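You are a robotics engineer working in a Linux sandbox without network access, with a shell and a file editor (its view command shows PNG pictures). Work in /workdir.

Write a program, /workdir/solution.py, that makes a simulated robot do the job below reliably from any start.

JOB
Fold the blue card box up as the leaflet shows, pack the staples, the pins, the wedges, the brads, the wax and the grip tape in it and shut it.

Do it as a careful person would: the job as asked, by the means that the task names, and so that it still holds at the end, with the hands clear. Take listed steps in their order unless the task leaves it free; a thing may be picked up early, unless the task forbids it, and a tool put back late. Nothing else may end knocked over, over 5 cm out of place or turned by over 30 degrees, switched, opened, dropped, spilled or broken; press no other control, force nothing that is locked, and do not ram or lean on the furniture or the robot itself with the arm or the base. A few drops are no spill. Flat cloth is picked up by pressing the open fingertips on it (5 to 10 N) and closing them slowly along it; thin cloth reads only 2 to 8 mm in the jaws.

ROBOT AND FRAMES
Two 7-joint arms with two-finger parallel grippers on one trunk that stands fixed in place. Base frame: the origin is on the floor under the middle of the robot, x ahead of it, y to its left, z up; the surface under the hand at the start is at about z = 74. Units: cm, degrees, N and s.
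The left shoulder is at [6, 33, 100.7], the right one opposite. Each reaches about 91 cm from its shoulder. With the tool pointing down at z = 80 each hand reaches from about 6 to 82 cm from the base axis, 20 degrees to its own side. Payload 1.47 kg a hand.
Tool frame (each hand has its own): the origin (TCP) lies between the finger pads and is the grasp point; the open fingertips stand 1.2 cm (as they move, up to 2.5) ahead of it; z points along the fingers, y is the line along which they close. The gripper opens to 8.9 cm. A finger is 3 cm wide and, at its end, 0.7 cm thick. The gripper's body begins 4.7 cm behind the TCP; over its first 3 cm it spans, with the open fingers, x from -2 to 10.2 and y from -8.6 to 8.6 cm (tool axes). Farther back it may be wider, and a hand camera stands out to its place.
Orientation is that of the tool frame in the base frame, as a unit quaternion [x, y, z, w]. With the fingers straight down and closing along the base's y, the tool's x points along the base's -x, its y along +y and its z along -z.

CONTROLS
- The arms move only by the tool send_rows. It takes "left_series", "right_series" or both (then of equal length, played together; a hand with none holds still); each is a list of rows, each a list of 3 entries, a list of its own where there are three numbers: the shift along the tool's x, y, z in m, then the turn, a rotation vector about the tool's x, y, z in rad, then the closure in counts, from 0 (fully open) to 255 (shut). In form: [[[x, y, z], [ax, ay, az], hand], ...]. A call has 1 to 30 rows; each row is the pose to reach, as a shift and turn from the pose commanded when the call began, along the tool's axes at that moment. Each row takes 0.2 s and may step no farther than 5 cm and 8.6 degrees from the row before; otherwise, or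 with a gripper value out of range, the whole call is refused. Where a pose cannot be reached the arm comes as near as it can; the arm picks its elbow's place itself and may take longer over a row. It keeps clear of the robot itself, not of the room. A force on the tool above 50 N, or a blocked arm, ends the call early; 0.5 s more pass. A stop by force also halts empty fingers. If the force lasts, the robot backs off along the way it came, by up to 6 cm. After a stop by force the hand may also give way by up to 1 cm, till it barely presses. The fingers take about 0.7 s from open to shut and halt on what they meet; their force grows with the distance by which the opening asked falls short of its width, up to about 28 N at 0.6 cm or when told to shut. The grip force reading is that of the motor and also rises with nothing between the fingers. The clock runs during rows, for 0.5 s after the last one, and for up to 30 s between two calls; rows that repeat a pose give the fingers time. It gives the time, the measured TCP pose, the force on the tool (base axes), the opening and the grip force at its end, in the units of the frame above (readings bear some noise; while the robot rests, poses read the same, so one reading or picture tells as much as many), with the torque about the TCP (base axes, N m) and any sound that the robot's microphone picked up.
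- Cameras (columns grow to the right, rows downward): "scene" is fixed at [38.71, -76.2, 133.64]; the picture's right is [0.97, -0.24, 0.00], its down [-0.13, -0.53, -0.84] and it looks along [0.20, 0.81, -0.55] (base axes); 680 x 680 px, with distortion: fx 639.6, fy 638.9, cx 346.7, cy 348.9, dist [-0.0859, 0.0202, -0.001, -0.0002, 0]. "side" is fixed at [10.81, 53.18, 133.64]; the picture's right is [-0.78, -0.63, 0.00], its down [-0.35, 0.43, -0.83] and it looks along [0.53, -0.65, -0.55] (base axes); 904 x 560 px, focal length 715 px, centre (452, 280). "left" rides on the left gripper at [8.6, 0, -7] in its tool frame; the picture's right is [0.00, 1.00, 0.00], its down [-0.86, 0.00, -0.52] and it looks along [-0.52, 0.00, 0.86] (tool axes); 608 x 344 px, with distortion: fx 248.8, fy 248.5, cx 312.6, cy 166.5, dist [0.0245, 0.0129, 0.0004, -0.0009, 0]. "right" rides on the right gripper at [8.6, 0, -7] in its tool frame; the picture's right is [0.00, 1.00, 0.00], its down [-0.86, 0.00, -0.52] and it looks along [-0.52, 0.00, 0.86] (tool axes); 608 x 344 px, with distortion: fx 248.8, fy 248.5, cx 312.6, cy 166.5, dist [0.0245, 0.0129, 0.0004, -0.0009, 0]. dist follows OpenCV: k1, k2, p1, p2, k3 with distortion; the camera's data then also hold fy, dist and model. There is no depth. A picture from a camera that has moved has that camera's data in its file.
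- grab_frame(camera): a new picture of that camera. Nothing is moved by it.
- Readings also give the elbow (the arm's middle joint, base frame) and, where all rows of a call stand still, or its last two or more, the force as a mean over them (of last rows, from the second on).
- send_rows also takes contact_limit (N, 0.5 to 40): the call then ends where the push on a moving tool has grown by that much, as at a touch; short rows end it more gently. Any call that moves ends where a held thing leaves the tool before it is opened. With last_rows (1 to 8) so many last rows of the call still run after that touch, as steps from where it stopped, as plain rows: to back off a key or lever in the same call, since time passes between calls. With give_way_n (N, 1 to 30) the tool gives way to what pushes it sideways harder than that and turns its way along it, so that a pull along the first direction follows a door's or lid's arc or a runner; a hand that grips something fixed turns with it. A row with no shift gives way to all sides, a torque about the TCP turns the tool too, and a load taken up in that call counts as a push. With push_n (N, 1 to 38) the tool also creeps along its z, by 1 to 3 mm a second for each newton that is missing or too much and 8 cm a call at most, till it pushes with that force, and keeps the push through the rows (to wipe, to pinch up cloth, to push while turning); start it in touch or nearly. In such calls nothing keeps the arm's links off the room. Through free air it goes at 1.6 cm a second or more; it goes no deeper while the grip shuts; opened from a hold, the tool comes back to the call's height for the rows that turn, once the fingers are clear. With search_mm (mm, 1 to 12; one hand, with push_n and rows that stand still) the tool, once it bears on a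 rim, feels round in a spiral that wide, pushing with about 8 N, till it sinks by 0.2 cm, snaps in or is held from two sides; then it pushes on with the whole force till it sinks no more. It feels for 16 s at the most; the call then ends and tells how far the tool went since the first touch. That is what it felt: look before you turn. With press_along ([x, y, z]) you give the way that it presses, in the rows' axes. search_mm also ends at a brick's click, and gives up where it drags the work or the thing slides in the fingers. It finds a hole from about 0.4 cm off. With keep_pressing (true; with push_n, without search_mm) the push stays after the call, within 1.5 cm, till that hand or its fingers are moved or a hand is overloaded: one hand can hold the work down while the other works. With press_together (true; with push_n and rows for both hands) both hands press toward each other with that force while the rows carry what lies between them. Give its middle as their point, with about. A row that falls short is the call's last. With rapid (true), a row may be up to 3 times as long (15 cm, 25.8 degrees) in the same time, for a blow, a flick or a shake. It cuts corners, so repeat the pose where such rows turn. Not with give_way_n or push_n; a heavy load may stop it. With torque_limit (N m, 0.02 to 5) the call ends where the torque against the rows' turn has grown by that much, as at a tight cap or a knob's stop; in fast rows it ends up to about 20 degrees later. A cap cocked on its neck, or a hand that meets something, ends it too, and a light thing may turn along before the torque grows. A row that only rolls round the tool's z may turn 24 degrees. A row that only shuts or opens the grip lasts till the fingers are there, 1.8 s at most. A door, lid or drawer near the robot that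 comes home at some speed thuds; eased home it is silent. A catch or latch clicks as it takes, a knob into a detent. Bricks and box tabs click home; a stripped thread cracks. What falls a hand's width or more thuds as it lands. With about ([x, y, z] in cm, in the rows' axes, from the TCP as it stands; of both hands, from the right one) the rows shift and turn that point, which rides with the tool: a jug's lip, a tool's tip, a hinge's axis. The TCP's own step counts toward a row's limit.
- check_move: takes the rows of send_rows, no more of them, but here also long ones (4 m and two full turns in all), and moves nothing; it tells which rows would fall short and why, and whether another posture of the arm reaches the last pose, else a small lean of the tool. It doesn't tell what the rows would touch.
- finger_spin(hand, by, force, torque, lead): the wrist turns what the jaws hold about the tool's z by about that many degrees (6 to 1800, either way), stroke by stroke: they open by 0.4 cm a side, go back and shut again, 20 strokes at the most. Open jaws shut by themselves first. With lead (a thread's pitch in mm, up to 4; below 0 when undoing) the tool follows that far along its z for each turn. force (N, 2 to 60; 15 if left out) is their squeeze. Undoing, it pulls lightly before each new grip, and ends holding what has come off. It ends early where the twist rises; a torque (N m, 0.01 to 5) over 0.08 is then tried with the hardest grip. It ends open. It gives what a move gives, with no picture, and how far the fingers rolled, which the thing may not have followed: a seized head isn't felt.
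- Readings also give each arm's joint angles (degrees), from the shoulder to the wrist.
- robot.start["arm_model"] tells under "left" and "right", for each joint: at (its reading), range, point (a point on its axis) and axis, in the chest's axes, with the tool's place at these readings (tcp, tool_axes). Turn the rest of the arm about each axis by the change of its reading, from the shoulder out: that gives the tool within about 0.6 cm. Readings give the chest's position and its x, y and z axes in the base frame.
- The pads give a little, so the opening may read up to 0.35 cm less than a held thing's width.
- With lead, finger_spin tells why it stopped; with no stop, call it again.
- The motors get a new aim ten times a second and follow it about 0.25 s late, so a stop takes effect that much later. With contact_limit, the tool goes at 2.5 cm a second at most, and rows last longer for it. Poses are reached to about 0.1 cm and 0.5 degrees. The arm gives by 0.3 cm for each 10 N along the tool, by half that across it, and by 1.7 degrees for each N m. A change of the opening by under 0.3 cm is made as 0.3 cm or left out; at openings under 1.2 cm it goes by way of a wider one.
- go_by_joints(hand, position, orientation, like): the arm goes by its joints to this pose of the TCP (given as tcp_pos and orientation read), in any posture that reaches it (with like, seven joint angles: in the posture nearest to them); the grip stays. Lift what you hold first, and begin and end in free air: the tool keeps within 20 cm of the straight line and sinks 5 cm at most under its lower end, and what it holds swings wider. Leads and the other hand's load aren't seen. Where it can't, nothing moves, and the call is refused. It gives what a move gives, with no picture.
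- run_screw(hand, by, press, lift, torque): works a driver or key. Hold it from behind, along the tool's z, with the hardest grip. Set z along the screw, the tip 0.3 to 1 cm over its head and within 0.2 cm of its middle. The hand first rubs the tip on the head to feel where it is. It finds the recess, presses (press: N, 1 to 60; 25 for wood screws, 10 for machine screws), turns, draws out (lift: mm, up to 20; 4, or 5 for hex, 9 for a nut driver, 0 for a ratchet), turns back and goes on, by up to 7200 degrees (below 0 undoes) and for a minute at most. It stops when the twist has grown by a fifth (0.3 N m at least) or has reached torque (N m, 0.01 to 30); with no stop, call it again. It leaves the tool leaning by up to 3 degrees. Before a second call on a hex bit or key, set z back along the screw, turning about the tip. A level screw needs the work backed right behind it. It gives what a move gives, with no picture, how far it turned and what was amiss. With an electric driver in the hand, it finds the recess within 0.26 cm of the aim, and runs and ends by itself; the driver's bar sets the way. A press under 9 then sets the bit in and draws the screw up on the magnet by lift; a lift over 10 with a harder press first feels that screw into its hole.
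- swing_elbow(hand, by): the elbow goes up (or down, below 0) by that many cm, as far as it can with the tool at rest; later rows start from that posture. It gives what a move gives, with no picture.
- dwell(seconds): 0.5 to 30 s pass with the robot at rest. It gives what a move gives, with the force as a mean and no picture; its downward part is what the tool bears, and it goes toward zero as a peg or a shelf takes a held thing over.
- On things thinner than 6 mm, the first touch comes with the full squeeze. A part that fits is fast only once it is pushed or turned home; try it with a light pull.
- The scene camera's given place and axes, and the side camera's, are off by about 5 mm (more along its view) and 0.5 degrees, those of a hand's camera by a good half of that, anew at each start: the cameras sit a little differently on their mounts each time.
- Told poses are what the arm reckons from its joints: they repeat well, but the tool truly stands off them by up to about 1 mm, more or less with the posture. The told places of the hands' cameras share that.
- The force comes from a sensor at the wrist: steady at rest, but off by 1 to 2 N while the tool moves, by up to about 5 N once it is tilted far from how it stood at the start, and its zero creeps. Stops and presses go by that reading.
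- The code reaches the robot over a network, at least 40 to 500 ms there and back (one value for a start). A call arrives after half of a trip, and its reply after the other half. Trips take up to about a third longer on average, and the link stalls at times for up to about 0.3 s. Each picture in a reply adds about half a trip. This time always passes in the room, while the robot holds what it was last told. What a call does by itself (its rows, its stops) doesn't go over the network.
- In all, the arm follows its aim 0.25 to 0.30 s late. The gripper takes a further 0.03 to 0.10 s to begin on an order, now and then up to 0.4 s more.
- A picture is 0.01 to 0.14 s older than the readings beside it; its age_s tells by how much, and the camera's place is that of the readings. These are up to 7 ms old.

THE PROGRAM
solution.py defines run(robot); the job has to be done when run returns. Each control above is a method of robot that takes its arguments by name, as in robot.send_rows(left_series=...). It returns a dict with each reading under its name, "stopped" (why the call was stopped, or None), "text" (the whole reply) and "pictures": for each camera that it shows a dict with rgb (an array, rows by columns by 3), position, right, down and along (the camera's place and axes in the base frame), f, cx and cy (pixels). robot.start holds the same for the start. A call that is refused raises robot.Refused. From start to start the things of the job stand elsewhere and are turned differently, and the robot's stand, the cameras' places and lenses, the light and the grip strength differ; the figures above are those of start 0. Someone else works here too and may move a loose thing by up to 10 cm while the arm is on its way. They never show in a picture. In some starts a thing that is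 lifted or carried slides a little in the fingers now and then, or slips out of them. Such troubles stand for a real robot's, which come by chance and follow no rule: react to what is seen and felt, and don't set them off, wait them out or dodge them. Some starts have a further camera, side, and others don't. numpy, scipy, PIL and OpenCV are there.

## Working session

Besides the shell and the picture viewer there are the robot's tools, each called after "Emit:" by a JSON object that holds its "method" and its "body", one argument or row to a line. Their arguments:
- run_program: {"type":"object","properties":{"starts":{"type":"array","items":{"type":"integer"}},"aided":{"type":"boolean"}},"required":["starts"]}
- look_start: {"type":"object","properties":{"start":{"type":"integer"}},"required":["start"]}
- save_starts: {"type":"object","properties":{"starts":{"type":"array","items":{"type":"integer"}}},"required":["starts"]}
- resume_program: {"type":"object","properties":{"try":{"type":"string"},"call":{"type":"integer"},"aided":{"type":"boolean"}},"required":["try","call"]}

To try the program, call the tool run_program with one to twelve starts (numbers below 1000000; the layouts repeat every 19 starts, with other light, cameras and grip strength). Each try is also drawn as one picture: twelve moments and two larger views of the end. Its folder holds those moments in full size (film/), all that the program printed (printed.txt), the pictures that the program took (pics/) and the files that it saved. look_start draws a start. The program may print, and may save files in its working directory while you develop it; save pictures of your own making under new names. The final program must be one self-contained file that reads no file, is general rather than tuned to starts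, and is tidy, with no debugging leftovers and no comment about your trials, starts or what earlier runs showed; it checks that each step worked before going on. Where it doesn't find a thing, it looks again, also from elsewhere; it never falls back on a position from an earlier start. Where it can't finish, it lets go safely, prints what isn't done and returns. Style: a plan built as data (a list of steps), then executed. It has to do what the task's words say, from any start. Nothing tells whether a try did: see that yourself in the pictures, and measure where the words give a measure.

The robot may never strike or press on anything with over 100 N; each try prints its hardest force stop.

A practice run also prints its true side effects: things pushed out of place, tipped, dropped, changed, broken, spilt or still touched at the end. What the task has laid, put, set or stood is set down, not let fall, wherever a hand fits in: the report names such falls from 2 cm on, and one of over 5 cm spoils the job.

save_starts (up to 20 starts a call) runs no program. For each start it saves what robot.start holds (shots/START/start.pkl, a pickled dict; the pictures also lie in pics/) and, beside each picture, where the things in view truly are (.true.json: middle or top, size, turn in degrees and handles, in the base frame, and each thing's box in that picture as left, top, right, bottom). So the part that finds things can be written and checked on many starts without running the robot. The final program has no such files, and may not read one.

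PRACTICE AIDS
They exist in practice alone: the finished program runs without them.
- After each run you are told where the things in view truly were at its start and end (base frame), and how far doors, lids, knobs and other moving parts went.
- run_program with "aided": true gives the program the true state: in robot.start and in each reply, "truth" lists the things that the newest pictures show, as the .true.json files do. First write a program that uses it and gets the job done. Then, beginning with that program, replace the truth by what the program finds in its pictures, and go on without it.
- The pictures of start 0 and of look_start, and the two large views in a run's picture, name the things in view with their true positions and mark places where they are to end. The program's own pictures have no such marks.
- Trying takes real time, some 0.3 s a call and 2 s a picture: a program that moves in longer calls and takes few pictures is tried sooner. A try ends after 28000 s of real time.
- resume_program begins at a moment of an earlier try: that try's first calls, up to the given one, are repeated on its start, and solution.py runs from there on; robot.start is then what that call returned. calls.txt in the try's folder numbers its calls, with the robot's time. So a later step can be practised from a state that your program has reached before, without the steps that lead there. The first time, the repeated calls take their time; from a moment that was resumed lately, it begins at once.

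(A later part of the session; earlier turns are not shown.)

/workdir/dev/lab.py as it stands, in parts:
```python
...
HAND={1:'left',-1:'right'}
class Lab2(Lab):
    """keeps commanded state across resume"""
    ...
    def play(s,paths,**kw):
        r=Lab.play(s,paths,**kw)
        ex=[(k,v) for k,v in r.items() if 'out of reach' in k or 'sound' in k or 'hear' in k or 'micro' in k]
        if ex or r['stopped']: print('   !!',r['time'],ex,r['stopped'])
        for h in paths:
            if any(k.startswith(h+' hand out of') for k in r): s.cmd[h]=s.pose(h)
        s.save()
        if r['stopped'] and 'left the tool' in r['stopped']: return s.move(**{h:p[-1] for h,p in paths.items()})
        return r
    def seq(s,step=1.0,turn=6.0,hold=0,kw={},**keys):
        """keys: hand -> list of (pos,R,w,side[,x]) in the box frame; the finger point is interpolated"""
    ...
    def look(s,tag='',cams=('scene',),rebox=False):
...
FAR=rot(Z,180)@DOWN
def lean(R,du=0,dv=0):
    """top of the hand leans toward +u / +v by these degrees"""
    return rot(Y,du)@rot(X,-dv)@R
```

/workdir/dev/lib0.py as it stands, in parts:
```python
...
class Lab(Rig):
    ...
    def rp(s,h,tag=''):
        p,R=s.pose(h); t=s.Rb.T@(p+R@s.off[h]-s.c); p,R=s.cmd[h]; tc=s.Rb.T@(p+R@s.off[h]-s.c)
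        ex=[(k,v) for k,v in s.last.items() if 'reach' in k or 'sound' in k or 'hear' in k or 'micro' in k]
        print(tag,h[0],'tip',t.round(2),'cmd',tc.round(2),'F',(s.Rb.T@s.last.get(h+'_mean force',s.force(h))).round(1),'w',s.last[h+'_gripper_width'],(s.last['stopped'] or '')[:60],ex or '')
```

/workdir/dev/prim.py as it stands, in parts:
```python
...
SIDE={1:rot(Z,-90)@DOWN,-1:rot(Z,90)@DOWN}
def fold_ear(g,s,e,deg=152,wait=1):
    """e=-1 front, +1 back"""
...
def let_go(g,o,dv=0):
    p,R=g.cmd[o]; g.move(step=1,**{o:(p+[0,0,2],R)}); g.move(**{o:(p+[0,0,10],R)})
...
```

```bash
cd /workdir/dev; cat > e11.py <<'EOF'
def run(robot):
    g=Lab2(robot,'022_start17'); s=1
    h=HAND[s]; o=HAND[-s]; S=SIDE[s]; L=lambda a:lean(S,du=-a); B=s; F=-s
    def at(u,w,l=35,W=5,f=F): return ([u,0,w],L(l),W,f)
    g.seq(hold=1,step=0.4,**{h:[at(-4.3,2.9,0,2.8,B)]}); g.rp(h); g.look('e-45')
    g.seq(hold=1,step=0.3,**{h:[at(-2.9,1.5,0,4.2,B)]}); g.rp(h); g.look('slid')
    g.seq(hold=1,step=0.3,**{h:[at(-2.9,0.7,0,4.2,B)]}); g.rp(h); g.look('low')
    g.seq(hold=2,step=0.3,**{h:[at(-4.5,0.7,0,2.6,B)]}); g.rp(h); g.look('e-70')
    g.seq(hold=2,step=0.3,**{h:[at(-5.5,0.7,0,1.6,B)]}); g.rp(h); g.look('e-80')
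    g.seq(hold=4,step=0.5,**{h:[([-6.6,0,0.7],L(0),0,0)]}); g.rp(h); g.look('pinched')
    g.seq(hold=4,step=0.5,**{h:[([-6.6,0,0.7],L(0),1.3,0)]}); g.rp(h); g.look('loose')
    g.seq(hold=2,step=0.5,**{h:[([-6.6,0,0.7],L(0),4,0)]}); g.look('opened')
    g.seq(step=2,**{h:[([-6.6,0,12],L(0),4,0)]}); g.look('done',('scene','left'))
EOF
bash mk e11.py
```

```text
(no output)
```

Emit:
{"method": "resume_program", "body": {
  "try": "022_start17",
  "call": 76,
  "aided": true
}}

```text
start 17: the program ran to its end; ended at 224 s after 20 calls; force stops 0; side effects: spares box is still touched; picture: runs/024_start17/film.png
truly, at the start (base frame, cm): blue card box middle [43.6, 0.2, 74.1], turned -88.0 degrees; staples middle [39.2, 21.8, 74.9], turned -104.0 degrees; blue card box inside top [43.8, 0.2, 74.3], turned -88.0 degrees; pins middle [71.4, -16.6, 74.9], turned -67.0 degrees; wedges middle [31.6, 24.2, 74.9], turned -45.0 degrees; brads middle [56.2, -18.8, 74.9], turned 31.0 degrees; wax middle [47.7, -22.3, 74.9], turned -1.0 degrees; grip tape middle [46.8, 25.9, 74.9], turned -151.0 degrees; blue card box left back ear middle [52.5, 11.5, 74.1], turned to 0.0 degrees (shut 90.0, open 0.0); blue card box left lid wing middle [61.7, 10.8, 74.1], turned to 0.0 degrees (shut 90.0, open 0.0); blue card box right side middle [44.0, -10.9, 74.1], turned to 0.0 degrees (shut 90.0, open 0.0); blue card box left side middle [43.3, 11.3, 74.1], turned to 0.0 degrees (shut 90.0, open 0.0); blue card box right front ear middle [34.5, -11.2, 74.1], turned to -0.0 degrees (shut 90.0, open 0.0); blue card box right back ear middle [53.2, -10.6, 74.1], turned to 0.0 degrees (shut 90.0, open 0.0); blue card box lid middle [61.7, 0.8, 74.1],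 turned to -0.0 degrees (shut 90.0, open 0.0); blue card box back wall middle [52.9, 0.5, 74.1], turned to -0.0 degrees (shut 90.0, open 0.0)
truly, at the end (base frame, cm): blue card box middle [44.8, 0.5, 74.1], turned -88.0 degrees; staples middle [39.2, 21.8, 74.9], turned -104.0 degrees; blue card box inside top [45.0, 0.5, 74.3], turned -88.0 degrees; pins middle [71.4, -16.6, 74.9], turned -67.0 degrees; wedges middle [31.6, 24.2, 74.9], turned -45.0 degrees; brads middle [56.2, -18.8, 74.9], turned 31.0 degrees; wax middle [47.7, -22.3, 74.9], turned -1.0 degrees; grip tape middle [46.8, 25.9, 74.9], turned -151.0 degrees; blue card box back wall middle [54.1, 0.8, 74.1], turned to 0.0 degrees (shut 90.0, open 0.0); blue card box right back ear middle [54.3, -7.9, 76.5], turned to 0.2 degrees (shut 90.0, open 0.0); blue card box wall top middle [38.2, 0.3, 79.0], turned to 77.8 degrees (shut 90.0, open 0.0); blue card box left back ear middle [53.8, 9.5, 76.5], turned to 0.1 degrees (shut 90.0, open 0.0); blue card box right side middle [45.1, -8.2, 76.6], turned to 88.6 degrees (shut 90.0, open 0.0); blue card box left side middle [44.5, 9.2, 76.6], turned to 88.6 degrees (shut 90.0, open 0.0); blue card box inner wall middle [38.6, 0.3, 76.7], turned to 101.2 degrees (shut 90.0, open 0.0); blue card box front wall middle [37.9, 0.3, 76.6], turned to 89.5 degrees (shut 90.0, open 0.0)
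truly, parts that move: blue card box left back ear turns from 90 (shut) to 0 (open) degrees: 0 at the start, 0 to 0.1 on the way, 0.1 at the end; blue card box left lid wing turns from 90 (shut) to 0 (open) degrees: 0 at the start, 0 to 0 on the way, 0 at the end; blue card box right side turns from 90 (shut) to 0 (open) degrees: 0 at the start, 0 to 91.6 on the way, 88.6 at the end; blue card box left side turns from 90 (shut) to 0 (open) degrees: 0 at the start, 0 to 88.6 on the way, 88.6 at the end; blue card box right front ear turns from 90 (shut) to 0 (open) degrees: -0 at the start, -0 to 98.9 on the way, 89.6 at the end; blue card box right back ear turns from 90 (shut) to 0 (open) degrees: 0 at the start, 0 to 0.2 on the way, 0.2 at the end; blue card box lid turns from 90 (shut) to 0 (open) degrees: -0 at the start, -0 to -0 on the way, -0 at the end; blue card box back wall turns from 90 (shut) to 0 (open) degrees: -0 at the start, -0 to 1.2 on the way, 0 at the end
resumed 201.9 201.9
   !! 204.1 [] stopped in row 4 (left hand): the held thing left the tool; the commanded pose is now the measured one
 l tip [-4.21 -0.11  3.06] cmd [-4.3  0.   2.9] F [-1.   0.1  5.2] w 2.8  
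[1] e-45 t=205 fw=90 iw=37 lfe=92 rfe=91 wt=97 (array([0., 0.]), 0, 0)
 l tip [-2.85 -0.02  1.48] cmd [-2.9  0.   1.5] F [0.7 0.1 2.4] w 4.24  
[2] slid t=208 fw=89 iw=37 lfe=90 rfe=90 wt=97 (array([0., 0.]), 0, 0)
 l tip [-2.84  0.01  0.63] cmd [-2.9  0.   0.7] F [0.2 0.4 2.1] w 4.24  
[3] low t=209 fw=89 iw=37 lfe=90 rfe=90 wt=96 (array([0., 0.]), 0, 0)
 l tip [-4.4   0.01  0.55] cmd [-4.5 -0.   0.7] F [ 1.5 -0.2 -0.1] w 2.67  
[4] e-70 t=212 bw=1 fw=89 iw=62 lfe=90 rfe=90 rs=90 wt=97 (array([0., 0.]), 0, 1)
 l tip [-5.35 -0.03  0.66] cmd [-5.5  0.   0.7] F [ 2.6 -0.   0.4] w 2.04  
[5] e-80 t=215 bw=1 fw=89 iw=85 lfe=90 rfe=90 wt=81 (array([-0.1,  0. ]), 0, 1)
 l tip [-6.6   0.01  0.6 ] cmd [-6.6  0.   0.7] F [-0.5  0.3 -0. ] w 0.92  
[6] pinched t=217 fw=90 iw=108 lfe=90 rfe=90 wt=72 (array([0., 0.]), 0, 0)
 l tip [-6.49  0.04  0.67] cmd [-6.6  0.   0.7] F [-0.1  0.5 -0.1] w 1.32  
[7] loose t=220 fw=90 iw=102 lfe=90 rfe=90 wt=77 (array([0., 0.]), 0, 0)
[8] opened t=221 fw=90 iw=102 lfe=90 rfe=90 wt=77 (array([0., 0.]), 0, 0)
[10] done t=223 fw=90 iw=101 ls=89 rs=89 wt=78 (array([0., 0.]), 0, 0)
```

```bash
cd /workdir/dev; python3 - <<'EOF'
s=open('lab.py').read()
s=s.replace("""        ex=[(k,v) for k,v in r.items() if 'out of reach' in k or 'sound' in k or 'hear' in k or 'micro' in k]""",
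"""        ex=[(k,v) for k,v in r.items() if 'out of reach' in k or not (k.startswith(('left','right','chest')) or k in('time','text','stopped','pictures','truth'))]
        ex+=[l for l in r['text'].split('\\n') if 'click' in l or 'thud' in l]""")
open('lab.py','w').write(s)
s=open('prim.py').read()
s+='''def pinch_front(g,s,v=3.5,w=1.5):
    h=HAND[s]; S=SIDE[s]
    g.seq(step=3,**{h:[([-6.6,v*s,10],S,4,0),([-6.6,v*s,w],S,4,0)]})
    g.seq(hold=4,**{h:[([-6.6,v*s,w],S,0,0)]}); g.rp(h)
def release_front(g,s,v=3.5,w=1.5):
    h=HAND[s]; S=SIDE[s]
    g.seq(hold=3,**{h:[([-6.6,v*s,w],S,4,0)]}); g.seq(step=3,**{h:[([-6.6,v*s,12],S,4,0)]})
'''
open('prim.py','w').write(s)
EOF
cat > e11.py <<'EOF'
def run(robot):
    g=Lab2(robot,'024_start17'); S=SIDE[1]
    g.seq(step=2,hold=2,left=[([-6.5,0,8],S,0,0),([-6.5,0,5.8],S,0,0)])
    for w in (5.0,4.6,4.2,3.8):
        g.seq(step=0.2,hold=1,left=[([-6.5,0,w],S,0,0)]); g.rp('left'); g.look('press')
    g.seq(step=1,left=[([-6.5,0,8],S,0,0)]); g.look('pressed')
    let_go(g,'right'); g.seq(step=3,right=[([8,-12,12],FAR,4,0)])
    pinch_front(g,1); g.look('pinched')
    fold_ear(g,-1,1,158); g.look('ear')
    release_front(g,1); g.seq(step=3,left=[([0,14,14],FAR,4,0),([8,14,12],FAR,4,0)])
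    pinch_front(g,-1)
    fold_ear(g,1,1,158); g.look('ear',('scene','side'))
EOF
bash mk e11.py; tail -3 ../runs/024_start17/calls.txt
```

```text
94 223.3 s send_rows
95 223.5 s grab_frame
96 223.8 s grab_frame
```

Emit:
{"method": "resume_program", "body": {
  "try": "024_start17",
  "call": 94,
  "aided": true
}}

```text
start 17: the program ran to its end; ended at 293 s after 41 calls; force stops 0; side effects: spares box front is still touched; spares box inner is still touched; picture: runs/025_start17/film.png
truly, at the start (base frame, cm): blue card box middle [43.6, 0.2, 74.1], turned -88.0 degrees; staples middle [39.2, 21.8, 74.9], turned -104.0 degrees; blue card box inside top [43.8, 0.2, 74.3], turned -88.0 degrees; pins middle [71.4, -16.6, 74.9], turned -67.0 degrees; wedges middle [31.6, 24.2, 74.9], turned -45.0 degrees; brads middle [56.2, -18.8, 74.9], turned 31.0 degrees; wax middle [47.7, -22.3, 74.9], turned -1.0 degrees; grip tape middle [46.8, 25.9, 74.9], turned -151.0 degrees; blue card box left back ear middle [52.5, 11.5, 74.1], turned to 0.0 degrees (shut 90.0, open 0.0); blue card box left lid wing middle [61.7, 10.8, 74.1], turned to 0.0 degrees (shut 90.0, open 0.0); blue card box right side middle [44.0, -10.9, 74.1], turned to 0.0 degrees (shut 90.0, open 0.0); blue card box left side middle [43.3, 11.3, 74.1], turned to 0.0 degrees (shut 90.0, open 0.0); blue card box right front ear middle [34.5, -11.2, 74.1], turned to -0.0 degrees (shut 90.0, open 0.0); blue card box right back ear middle [53.2, -10.6, 74.1], turned to 0.0 degrees (shut 90.0, open 0.0); blue card box lid middle [61.7, 0.8, 74.1], turned to -0.0 degrees (shut 90.0, open 0.0); blue card box back wall middle [52.9, 0.5, 74.1], turned to -0.0 degrees (shut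 90.0, open 0.0)
truly, at the end (base frame, cm): blue card box middle [45.6, 0.5, 74.2], turned -88.0 degrees; staples middle [39.2, 21.8, 74.9], turned -104.0 degrees; blue card box inside top [45.8, 0.5, 74.4], turned -88.0 degrees; pins middle [71.4, -16.6, 74.9], turned -67.0 degrees; wedges middle [31.6, 24.2, 74.9], turned -45.0 degrees; brads middle [56.2, -18.8, 74.9], turned 31.0 degrees; wax middle [47.7, -22.3, 74.9], turned -1.0 degrees; grip tape middle [46.8, 25.9, 74.9], turned -151.0 degrees; blue card box wall top middle [38.9, 0.3, 79.0], turned to 90.5 degrees (shut 90.0, open 0.0); blue card box right front ear middle [39.1, -5.5, 76.6], turned to 89.6 degrees (shut 90.0, open 0.0); blue card box inner wall middle [39.3, 0.3, 76.6], turned to 90.1 degrees (shut 90.0, open 0.0); blue card box front wall middle [38.6, 0.3, 76.6], turned to 89.5 degrees (shut 90.0, open 0.0); blue card box right side middle [45.8, -8.2, 76.7], turned to 89.8 degrees (shut 90.0, open 0.0); blue card box left front ear middle [38.8, 6.0, 76.6], turned to 89.6 degrees (shut 90.0, open 0.0); blue card box left back ear middle [51.9, 6.6, 76.8], turned to 90.8 degrees (shut 90.0, open 0.0); blue card box left side middle [45.3, 9.1, 76.7], turned to 89.3 degrees (shut 90.0, open 0.0)
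truly, parts that move: blue card box left back ear turns from 90 (shut) to 0 (open) degrees: 0 at the start, 0 to 159 on the way, 90.8 at the end; blue card box left lid wing turns from 90 (shut) to 0 (open) degrees: 0 at the start, 0 to 0.1 on the way, 0.1 at the end; blue card box right side turns from 90 (shut) to 0 (open) degrees: 0 at the start, 0 to 91.6 on the way, 89.8 at the end; blue card box left side turns from 90 (shut) to 0 (open) degrees: 0 at the start, 0 to 89.4 on the way, 89.3 at the end; blue card box right front ear turns from 90 (shut) to 0 (open) degrees: -0 at the start, -0 to 98.9 on the way, 89.6 at the end; blue card box right back ear turns from 90 (shut) to 0 (open) degrees: 0 at the start, 0 to 157.3 on the way, 88.3 at the end; blue card box lid turns from 90 (shut) to 0 (open) degrees: -0 at the start, -0 to -0 on the way, -0 at the end; blue card box back wall turns from 90 (shut) to 0 (open) degrees: -0 at the start, -0 to 1.2 on the way, -0 at the end
resumed 223.3 223.3
   !! 226.9 [('heard', 'click, click'), 'heard: click, click'] None
 l tip [-6.33  0.06  5.17] cmd [-6.5 -0.   5. ] F [-1.3  1.9  6.3] w 0.0  [('heard', 'click, click')]
[1] press t=227 fw=90 iw=98 lfe=90 rfe=90 wt=81 (array([0., 0.]), 0, 0)
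 l tip [-6.25  0.05  5.12] cmd [-6.5 -0.   4.6] F [-3.1  4.5 15. ] w 0.0  
[2] press t=229 fw=91 iw=98 lfe=91 rfe=91 wt=82 (array([0., 0.]), 0, 0)
 l tip [-6.23  0.04  5.07] cmd [-6.5 -0.   4.2] F [-5.   6.7 21.4] w 0.0  
[3] press t=230 fw=91 iw=93 lfe=91 rfe=91 wt=86 (array([0., 0.]), 0, 0)
 l tip [-6.24  0.05  5.04] cmd [-6.5 -0.   3.8] F [-7.3  9.2 31.3] w 0.0  
[4] press t=232 fw=91 iw=89 lfe=91 rfe=91 wt=90 (array([0., 0.]), 0, 0)
[5] pressed t=234 fw=89 iw=88 lfe=90 rfe=90 wt=91 (array([0., 0.]), 0, 0)
 l tip [-6.52  3.59  1.39] cmd [-6.6  3.5  1.5] F [-0.2  0.2  0. ] w 0.97  
[6] pinched t=242 fw=90 iw=89 lfe=90 ls=89 rfe=90 rs=89 wt=91 (array([ 0.1, -0. ]), 0, 0)
 r tip [ 3.   -4.85  2.44] cmd [ 2.2 -4.9  1.1] F [ 2.4 -2.9 -0.1] w 3.84  
[7] ear pushed t=251 fw=90 iw=90 lfe=90 ls=89 rbe=140 rfe=90 rs=90 wt=91 (array([0. , 0.1]), 0, 0)
 r tip [ 2.92 -6.31  2.39] cmd [ 2.2  -6.51  1.1 ] F [ 1.  -2.   0.8] w 2.39  
[8] ear pinched t=253 fw=90 iw=89 lfe=90 ls=89 rbe=157 rfe=90 rs=90 wt=91 (array([0.1, 0.1]), 0, 0)
[9] ear t=260 fw=90 iw=89 lfe=90 ls=89 rbe=88 rfe=90 rs=90 wt=91 (array([ 0.1, -0. ]), 0, 0)
 r tip [-5.92 -3.24  2.61] cmd [-6.6 -3.5  1.5] F [-0.1  0.1  0.2] w 0.97  
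 l tip [2.21 4.92 1.03] cmd [2.2 4.9 1.1] F [-0.6 -0.7 -0.1] w 4.0  
[10] ear pushed t=284 fw=90 iw=90 lbe=139 lfe=90 ls=89 rfe=90 rs=90 wt=90 (array([ 0.8, -0. ]), 0, 1)
 l tip [2.25 6.53 0.96] cmd [2.2  6.51 1.1 ] F [-0.3 -0.3  0.1] w 2.39  
[11] ear pinched t=286 fw=90 iw=90 lbe=159 lfe=90 ls=89 rfe=90 rs=90 wt=90 (array([ 0.8, -0. ]), 0, 1)
[13] ear t=293 fw=90 iw=90 lbe=91 lfe=90 ls=89 rfe=90 rs=90 wt=90 (array([ 0.8, -0. ]), 0, 1)
```

```bash
cd /workdir/dev; ls; cat mk; cat lib0.py
```

```text
e1.py
e10.py
e11.py
e2.py
e3.py
e4.py
e5.py
e6.py
e7.py
e8.py
e9.py
geo.py
kin.py
lab.py
lib0.py
mk
prim.py
sheet.py
vis0.py
cat /workdir/dev/{lib0,kin,vis0,lab,prim}.py /workdir/dev/$1 > /workdir/solution.py
import numpy as np, cv2, math, pickle, time
from scipy.spatial.transform import Rotation as Rot, Slerp

def unit(v):
    v=np.asarray(v,float); return v/np.linalg.norm(v)
def rot(axis,deg):
    return Rot.from_rotvec(unit(axis)*math.radians(deg)).as_matrix()
X,Y,Z=np.eye(3)
DOWN=np.diag([-1.,1.,-1.])
def frame(z,y):
    z=unit(z); y=np.asarray(y,float); y=unit(y-z*(y@z))
    return np.column_stack([np.cross(y,z),y,z])

class Rig:
    def __init__(s,robot):
        s.robot=robot; s.last=robot.start; s.cmd={}; s.grip={'left':0,'right':0}
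        for h in('left','right'):
            s.cmd[h]=s.pose(h)
        s.n=0
    def pose(s,h):
        return np.array(s.last[h+'_tcp_pos'],float),Rot.from_quat(s.last[h+'_orientation']).as_matrix()
    def force(s,h): return np.array(s.last[h+'_contact_force'])
    def play(s,paths,**kw):
        """paths: hand -> list of (p,R,grip), all the same length"""
        n=len(next(iter(paths.values())))
        for k in range(0,n,30):
            args={}
            for h,path in paths.items():
                p0,R0=s.cmd[h]
                args[h+'_series']=[[ (R0.T@(p-p0)/100).tolist(), Rot.from_matrix(R0.T@R).as_rotvec().tolist(), int(round(g))] for p,R,g in path[k:k+30]]
            s.last=s.robot.send_rows(**args,**kw); s.n+=1
            for h,path in paths.items():
                p,R,g=path[k:k+30][-1]
                s.cmd[h]=(p,R); s.grip[h]=g
            if s.last['stopped']:
                for h in paths: s.cmd[h]=s.pose(h)
                break
        return s.last
    def move(s,step=3.0,turn=7.0,hold=0,kw={},**goals):
        n=1
        for h,g in goals.items():
            p0,R0=s.cmd[h]
            n=max(n,int(np.ceil(np.linalg.norm(np.array(g[0])-p0)/step)),int(np.ceil(np.degrees(Rot.from_matrix(R0.T@g[1]).magnitude())/turn)))
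        paths={}
        for h,g in goals.items():
            p0,R0=s.cmd[h]; v=Rot.from_matrix(R0.T@g[1]).as_rotvec(); gr=g[2] if len(g)>2 else s.grip[h]
            paths[h]=[(p0+(np.array(g[0])-p0)*t,R0@Rot.from_rotvec(v*t).as_matrix(),gr) for t in list(np.arange(1,n+1)/n)+[1]*hold]
        return s.play(paths,**kw)
    def snap(s,cam,name):
        r=s.robot.grab_frame(camera=cam); p=r['pictures'][cam]
        pickle.dump(p,open(f'{name}.pkl','wb'))
        cv2.imwrite(f'{name}.png',p['rgb'][:,:,::-1])
        return r
CAM_P=np.array([8.6,0,-7.]); CAM_R=np.column_stack([[0,1,0],unit([-.8556,0,-.5176]),unit([-.5176,0,.8556])])
def cam_pose(pos,along,right):
    a=unit(along); r=np.asarray(right,float); r=unit(r-a*(r@a)); C=np.column_stack([r,np.cross(a,r),a])
    R=C@CAM_R.T
    return np.array(pos)-R@CAM_P,R
def gbj(g,hand,p,R,like=None):
    kw={} if like is None else {'like':list(map(float,like))}
    r=g.robot.go_by_joints(hand=hand,position=list(map(float,p)),orientation=Rot.from_matrix(R).as_quat().tolist(),**kw); g.last=r; g.cmd[hand]=(np.array(p,float),R); return r
def tiplen(w): return 1.2-4.204+math.sqrt(5.5**2-(w/2-0.9)**2)
def counts(w): return int(round(np.interp(w,[0,0.6,1.2,1.87,2.6,3.69,4.68,5.8,6.81,7.88,8.89],[255,238,220,200,180,150,120,90,60,30,0])))
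def truth(g,cams=('scene',),tag='',show=None):
    T={}
    for c in cams:
        r=g.robot.grab_frame(camera=c)
        for t in r['truth']: T[t['name'].replace('blue card box ','')]=t
    print(tag,'t=%.0f'%g.last['time'],{n:t['now'] for n,t in T.items() if 'now' in t and (abs(t['now'])>0.5)},[T[n][k] for n in ['blue card box'] if n in T for k in('centre','yaw','tilt')])
    return T
def rep(g,h,tag=''):
    r=g.last; print('  ',tag,h,r[h+'_tcp_pos'],'F',r[h+'_contact_force'],'w',r[h+'_gripper_width'],r['stopped'] or '',[ (k,v) for k,v in r.items() if 'reach' in k or 'sound' in k or 'hear' in k])
np.set_printoptions(suppress=True,precision=2,linewidth=200)
class Lab(Rig):
    def box(s,c,yaw): s.c=np.array(c,float); s.Rb=rot(Z,yaw); s.off={'left':np.zeros(3),'right':np.zeros(3)}
    def P(s,h,pos,R=DOWN,w=0,side=0,x=0):
        """pose with the pad's inner tip edge of finger `side` (0: middle) at pos (box frame)"""
        R=s.Rb@R; s.off[h]=np.array([x,side*w/2,tiplen(w)])
        return (s.c+s.Rb@np.array(pos,float)-R@s.off[h],R,counts(w))
    def go(s,step=3.0,turn=7.0,hold=0,kw={},**goals):
        return s.move(step,turn,hold,kw,**{h:s.P(h,*a) for h,a in goals.items()})
    def rp(s,h,tag=''):
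        p,R=s.pose(h); t=s.Rb.T@(p+R@s.off[h]-s.c); p,R=s.cmd[h]; tc=s.Rb.T@(p+R@s.off[h]-s.c)
        ex=[(k,v) for k,v in s.last.items() if 'reach' in k or 'sound' in k or 'hear' in k or 'micro' in k]
        print(tag,h[0],'tip',t.round(2),'cmd',tc.round(2),'F',(s.Rb.T@s.last.get(h+'_mean force',s.force(h))).round(1),'w',s.last[h+'_gripper_width'],(s.last['stopped'] or '')[:60],ex or '')
```

```bash
cd /workdir/dev; cat lab.py; cat prim.py; cat e11.py; cat kin.py; cat vis0.py
```

```text
import glob, os
HAND={1:'left',-1:'right'}
class Lab2(Lab):
    """keeps commanded state across resume"""
    def __init__(s,robot,frm=None):
        Lab.__init__(s,robot); s.log={}; s.off={'left':np.zeros(3),'right':np.zeros(3)}; s.k=0
        if frm:
            L=pickle.load(open(f'/workdir/runs/{frm}/state.pkl','rb'))
            t=min(L,key=lambda t:abs(t-robot.start['time'])); print('resumed',t,robot.start['time'])
            s.cmd,s.grip,s.c,s.Rb,s.off=L[t]; s.log={k:v for k,v in L.items() if k<=t}
    def save(s):
        s.log[s.last['time']]=(dict(s.cmd),dict(s.grip),s.c,s.Rb,dict(s.off)); pickle.dump(s.log,open('state.pkl','wb'))
    def play(s,paths,**kw):
        r=Lab.play(s,paths,**kw)
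        ex=[(k,v) for k,v in r.items() if 'out of reach' in k or not (k.startswith(('left','right','chest')) or k in('time','text','stopped','pictures','truth'))]
        ex+=[l for l in r['text'].split('\n') if 'click' in l or 'thud' in l]
        if ex or r['stopped']: print('   !!',r['time'],ex,r['stopped'])
        for h in paths:
            if any(k.startswith(h+' hand out of') for k in r): s.cmd[h]=s.pose(h)
        s.save()
        if r['stopped'] and 'left the tool' in r['stopped']: return s.move(**{h:p[-1] for h,p in paths.items()})
        return r
    def seq(s,step=1.0,turn=6.0,hold=0,kw={},**keys):
        """keys: hand -> list of (pos,R,w,side[,x]) in the box frame; the finger point is interpolated"""
        paths={}
        for h,ks in keys.items():
            path=[]; p0,R0=s.cmd[h]; w0=float(np.interp(-s.grip[h],[-255,-238,-220,-200,-180,-150,-120,-90,-60,-30,0],[0,0.6,1.2,1.87,2.6,3.69,4.68,5.8,6.81,7.88,8.89]))
            for k in ks:
                pos,R,w,side=k[:4]; x=k[4] if len(k)>4 else 0
                a=s.Rb.T@(p0+R0@[x,side*w0/2,tiplen(w0)]-s.c); Ra=s.Rb.T@R0; rv=Rot.from_matrix(Ra.T@R).as_rotvec()
                p1=s.P(h,pos,R,w,side,x)[0]
                n=max(1,int(np.ceil(max(np.linalg.norm(np.array(pos)-a),np.linalg.norm(p1-p0))/step)),int(np.ceil(np.degrees(np.linalg.norm(rv))/turn)))
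                for t in np.arange(1,n+1)/n:
                    path.append(s.P(h,a+(np.array(pos)-a)*t,Ra@Rot.from_rotvec(rv*t).as_matrix(),w0+(w-w0)*t,side,x))
                p0,R0=path[-1][:2]; w0=w
            paths[h]=path
        n=max(map(len,paths.values()))+hold
        return s.play({h:p+[p[-1]]*(n-len(p)) for h,p in paths.items()},**kw)
    def jump(s,h,pos,R,like,w=0,side=0):
        p,R,_=s.P(h,pos,R,w,side); gbj(s,h,p,R,like); s.save()
    def look(s,tag='',cams=('scene',),rebox=False):
        T={}
        for c in cams:
            r=s.robot.grab_frame(camera=c); s.k+=1
            im=r['pictures'][c]; P=s.c+[0,0,4]
            uv=project(im,P[None])[0]; sc=im['f']/np.linalg.norm(P-im['position'])*21
            if c in('left','right'): out=cv2.resize(im['rgb'][:,:,::-1],(480,272)); out=np.vstack([out,np.zeros((88,480,3),np.uint8)])
            else:
                M=np.array([[240/sc,0,240-uv[0]*240/sc],[0,240/sc,190-uv[1]*240/sc]]); out=cv2.warpAffine(im['rgb'][:,:,::-1],M,(480,360),flags=cv2.INTER_CUBIC)
            cv2.putText(out,f'{s.k} {tag}',(4,16),0,0.55,(0,255,255),2); cv2.imwrite('v%03d.png'%s.k,out)
            for t in r.get('truth',[]): T[t['name'].replace('blue card box ','')]=t
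        b=T.get('blue card box'); d=''
        if b:
            d=(s.Rb.T@(np.array(b['centre'])-s.c))[:2].round(1),round(b['yaw']+90-math.degrees(math.atan2(s.Rb[1,0],s.Rb[0,0]))),b['tilt']
            if rebox: s.c=np.array(b['centre'][:2]+[74.0]); s.Rb=rot(Z,b['yaw']+90)
        sh=lambda n:''.join(w[0] for w in n.split())
        print(f'[{s.k}] {tag} t={s.last["time"]:.0f}',' '.join(f'{sh(n)}={t["now"]:.0f}' for n,t in sorted(T.items()) if 'now' in t and abs(t['now'])>0.5),d)
        return T
FAR=rot(Z,180)@DOWN
def lean(R,du=0,dv=0):
    """top of the hand leans toward +u / +v by these degrees"""
    return rot(Y,du)@rot(X,-dv)@R
def fold_side(g,s,wait=15):
    h,o=HAND[s],HAND[-s]; f=s   # FAR: tool y = -v ; outer finger is side -s
    f=-s; W=5.0
    T=lean(FAR,dv=6*s); H=lean(FAR,dv=-40*s); T2=lean(FAR,dv=30*s)
    g.seq(step=3,**{h:[([0,14.3*s,8],T,W,f),([0,14.3*s,1.2],T,W,f)],o:[([0,-1*s,8],H,0,0),([0,0.5*s,1.5],H,0,0)]})
    g.seq(step=0.3,hold=1,**{o:[([0,0.5*s,-0.6],H,0,0)],h:[([0,14.3*s,-0.1],T,W,f)]}); g.rp(o)
    g.seq(step=0.3,hold=2,**{h:[([0,12.6*s,-0.1],T,W,f)]}); g.rp(h)
    def arc(a,r): a=math.radians(a); return ([0,s*(8.65+r*math.cos(a)),0.05+r*math.sin(a)],T,W,f)
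    g.seq(hold=1,**{h:[arc(a,3.95) for a in np.linspace(0,45,10)]}); g.rp(h)
    def face(a,r=3.5): a=math.radians(a); return ([0,s*(8.65+r*math.cos(a)+0.15*math.sin(a)),0.15+r*math.sin(a)-0.15*math.cos(a)],T2,W,f)
    g.seq(step=0.6,**{h:[arc(40,5.0),arc(25,5.5),([0,14.0*s,0.45],T2,W,f),([0,12.6*s,0.7],T2,W,f),([0,11.3*s,1.6],T2,W,f)]+[face(a) for a in (50,60,70,80,90,100,110,120,130,135)]},hold=2); g.rp(h)
    g.robot.dwell(seconds=wait)
    g.seq(step=1,**{h:[face(a) for a in (120,100,80,60)]+[([0,13*s,4],T2,W,f),([0,13*s,8],T2,W,f)]})
    g.seq(step=1,**{o:[([0,0.5*s,2],H,0,0),([0,-2*s,8],H,0,0)]})
SIDE={1:rot(Z,-90)@DOWN,-1:rot(Z,90)@DOWN}
def fold_ear(g,s,e,deg=152,wait=1):
    """e=-1 front, +1 back"""
    h=HAND[s]; f=s; T=FAR; w=1.1; gap=(5.85 if e<0 else 5.45)*math.sin(math.radians(deg))+0.3
    def at(u,v,out,w=w): return ([e*u,s*v,w],T,out-v,f)
    g.seq(step=3,**{h:[at(12.4,11.5,13,10),at(12.4,11.5,13)]})
    g.seq(step=0.6,**{h:[at(12.4,9.9,11.5),at(11.9,7.5,11),at(10.3,5.9,10.5),at(8.1,4.8,10.5),at(6.5,4.7,10.3),at(5,4.7,9.2),at(2.2,4.9,8.9)]},hold=1); g.rp(h); g.look('ear pushed')
    g.seq(step=0.5,hold=3,**{h:[at(2.2,8.85-gap,8.85)]}); g.rp(h); g.look('ear pinched')
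    g.robot.dwell(seconds=wait)
    g.seq(step=0.7,**{h:[at(3,4.5,10),at(4.5,2,10),at(4.5,2,10,3)]}); g.seq(step=2,**{h:[at(4.5,2,10,11)]})
def hold_base(g,o,u,v,R,force=22,W=6):
    g.seq(step=3,**{o:[([u,v,10],R,W,0),([u,v,1.5],R,W,0)]})
    g.seq(step=0.3,hold=1,**{o:[([u,v,0.3-force/17],R,W,0)]}); g.rp(o)
def let_go(g,o,dv=0):
    p,R=g.cmd[o]; g.move(step=1,**{o:(p+[0,0,2],R)}); g.move(**{o:(p+[0,0,10],R)})
def track(g,o,c0):
    p,_=g.pose(o); d=p-g.cmd[o][0]; d[2]=0; print('   holder moved',g.Rb.T@d); g.c=c0+d
def fold_front(g,s):
    h=HAND[s]; o=HAND[-s]; S=SIDE[s]; L=lambda a:lean(S,du=-a); B=s; F=-s
    p,_=g.pose(o); c0=g.c-(p-g.cmd[o][0])*[1,1,0]
    g.seq(step=3,**{h:[([-12,4*s,12],FAR,5,0),([-18,0,10],L(6),5,F),([-18,0,1.2],L(6),5,F)]})
    g.seq(step=0.3,hold=1,**{h:[([-18,0,-0.1],L(6),5,F)]})
    g.seq(step=0.3,hold=2,**{h:[([-16.3,0,-0.1],L(6),5,F)]}); g.rp(h)
    def arc(a,r,l=6): a=math.radians(a); return ([-11.75-r*math.cos(a),0,0.05+r*math.sin(a)],L(l),5,F)
    g.seq(hold=1,**{h:[arc(a,4.55+0.25*a/75) for a in np.linspace(0,75,16)]}); g.rp(h); g.look('lifted')
    def at(u,w,l=35,W=5,f=F): return ([u,0,w],L(l),W,f)
    g.seq(step=0.6,**{h:[arc(62,5.2),arc(45,5.6),arc(28,6.2),at(-17.8,0.5)]}); g.look('curled'); track(g,o,c0)
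    def face(a,r=3.6): a=math.radians(a); return at(-6.9-r*math.cos(a)-.15*math.sin(a),0.15+r*math.sin(a)-.15*math.cos(a))
    g.seq(step=0.5,**{h:[at(-14,0.5),at(-12.3,0.5),at(-11.5,0.9),face(25,4.2),face(40,3.8),face(55)]+[face(a) for a in (65,75,85,95)]},hold=1); g.rp(h); g.look('90')
    g.seq(**{h:[face(70),face(45),at(-12,2.5),at(-15,4),at(-15,10,35,4,B),at(-15,6.9,45,4,B)]}); g.look('rest'); track(g,o,c0)
def roll(g,s):
    h=HAND[s]; o=HAND[-s]; S=SIDE[s]; L=lambda a:lean(S,du=-a); B=s; F=-s
    def at(u,w,l=35,W=5,f=F): return ([u,0,w],L(l),W,f)
    g.seq(hold=1,step=0.5,**{h:[at(u,w,45,4,B) for u,w in((-15,6.9),(-12.5,6.9),(-10.3,8),(-8.0,8.5),(-5.9,8.3))]}); g.rp(h); g.look('up')
    g.seq(hold=1,step=0.4,**{h:[at(-4.6,6.9,40,3.9,B)]}); g.rp(h); g.look('e30')
    g.seq(hold=1,step=0.4,**{h:[at(-4.2,5.4,27,3.7,B)]}); g.rp(h); g.look('e0')
    g.seq(hold=1,step=0.4,**{h:[at(-4.2,4.0,12,3.1,B)]}); g.rp(h); g.look('e-30')
    g.seq(hold=1,step=0.4,**{h:[at(-4.7,2.4,0,2.4,B)]}); g.rp(h); g.look('e-60')
    g.seq(hold=1,step=0.3,**{h:[at(-5.6,1.7,0,1.5,B)]}); g.rp(h); g.look('e-80')
    g.seq(hold=4,step=0.5,**{h:[([-6.6,0,1.6],L(0),0,0)]}); g.rp(h); g.look('pinched')
    g.seq(hold=2,step=0.2,**{h:[([-6.6,0,0.4],L(0),0,0)]}); g.rp(h); g.look('pushed'); print(g.last['text'][-400:])
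    g.seq(hold=2,step=0.5,**{h:[([-6.6,0,1.6],L(0),4,0)]}); g.look('opened')
    g.seq(step=2,**{h:[([-6.6,0,12],L(0),4,0)]})
def pinch_front(g,s,v=3.5,w=1.5):
    h=HAND[s]; S=SIDE[s]
    g.seq(step=3,**{h:[([-6.6,v*s,10],S,4,0),([-6.6,v*s,w],S,4,0)]})
    g.seq(hold=4,**{h:[([-6.6,v*s,w],S,0,0)]}); g.rp(h)
def release_front(g,s,v=3.5,w=1.5):
    h=HAND[s]; S=SIDE[s]
    g.seq(hold=3,**{h:[([-6.6,v*s,w],S,4,0)]}); g.seq(step=3,**{h:[([-6.6,v*s,12],S,4,0)]})
def run(robot):
    g=Lab2(robot,'024_start17'); S=SIDE[1]
    g.seq(step=2,hold=2,left=[([-6.5,0,8],S,0,0),([-6.5,0,5.8],S,0,0)])
    for w in (5.0,4.6,4.2,3.8):
        g.seq(step=0.2,hold=1,left=[([-6.5,0,w],S,0,0)]); g.rp('left'); g.look('press')
    g.seq(step=1,left=[([-6.5,0,8],S,0,0)]); g.look('pressed')
    let_go(g,'right'); g.seq(step=3,right=[([8,-12,12],FAR,4,0)])
    pinch_front(g,1); g.look('pinched')
    fold_ear(g,-1,1,158); g.look('ear')
    release_front(g,1); g.seq(step=3,left=[([0,14,14],FAR,4,0),([8,14,12],FAR,4,0)])
    pinch_front(g,-1)
    fold_ear(g,1,1,158); g.look('ear',('scene','side'))
class Arm:
    """Kinematics of one arm in the base frame."""
    def __init__(s, start, hand):
        m = start['arm_model'][hand]
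        chest, axes = np.array(start['chest position']), np.array(start['chest axes']).T
        s.at = np.radians(m['at']); s.range = np.radians(m['range'])
        s.point = chest + np.array(m['point']) @ axes.T
        s.axis = np.array([unit(axes @ a) for a in m['axis']])
        s.tcp = chest + axes @ m['tcp']
        s.tool = Rot.from_matrix(axes @ np.array(m['tool_axes']).T).as_matrix()
        s.K = np.array([np.cross(np.eye(3), a) for a in s.axis])
        s.K2 = s.K @ s.K
    def fk(s, q):
        d = q - s.at
        T = np.eye(3) + np.sin(d)[:, None, None] * s.K + (1 - np.cos(d))[:, None, None] * s.K2
        R, t = np.eye(3), np.zeros(3)
        pts, axs = np.empty((7, 3)), np.empty((7, 3))
        for i in range(7):
            pts[i] = R @ s.point[i] + t; axs[i] = R @ s.axis[i]
            R = R @ T[i]; t = pts[i] - R @ s.point[i]
        return R @ s.tcp + t, R @ s.tool, pts, axs
    def ik(s, p, R, q, iters=40, margin=0.03):
        q = q.copy()
        for _ in range(iters):
            pc, Rc, pts, axs = s.fk(q)
            e = np.r_[p - pc, 30 * Rot.from_matrix(R @ Rc.T).as_rotvec()]
            err = np.linalg.norm(e)
            if err < 0.02: break
            J = np.vstack([np.cross(axs, pc - pts).T, 30 * axs.T])
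            free = np.ones(7)
            for _ in range(2):
                Jf = J * free
                dq = Jf.T @ np.linalg.solve(Jf @ Jf.T + 2.0 * np.eye(6), e)
                hit = ((q + dq < s.range[:, 0] + margin) | (q + dq > s.range[:, 1] - margin)) & (free > 0)
                if not hit.any(): break
                free[hit] = 0
            q = np.clip(q + dq * min(1, 0.3 / (np.abs(dq).max() + 1e-9)), s.range[:, 0] + margin, s.range[:, 1] - margin)
        return q, err
def project(cam, P):
    d = np.asarray(P, float) - cam['position']
    z = d @ cam['along']
    x, y = d @ cam['right'] / z, d @ cam['down'] / z
    k1, k2, p1, p2, k3 = cam.get('dist', np.zeros(5))
    r2 = x * x + y * y
    g = 1 + r2 * (k1 + r2 * (k2 + r2 * k3))
    xd = x * g + 2 * p1 * x * y + p2 * (r2 + 2 * x * x)
    yd = y * g + p1 * (r2 + 2 * y * y) + 2 * p2 * x * y
    uv = np.stack([cam['f'] * xd + cam['cx'], cam.get('fy', cam['f']) * yd + cam['cy']], -1)
    uv[(z <= 0.1) | (r2 > 3)] = -1000
    return uv
```

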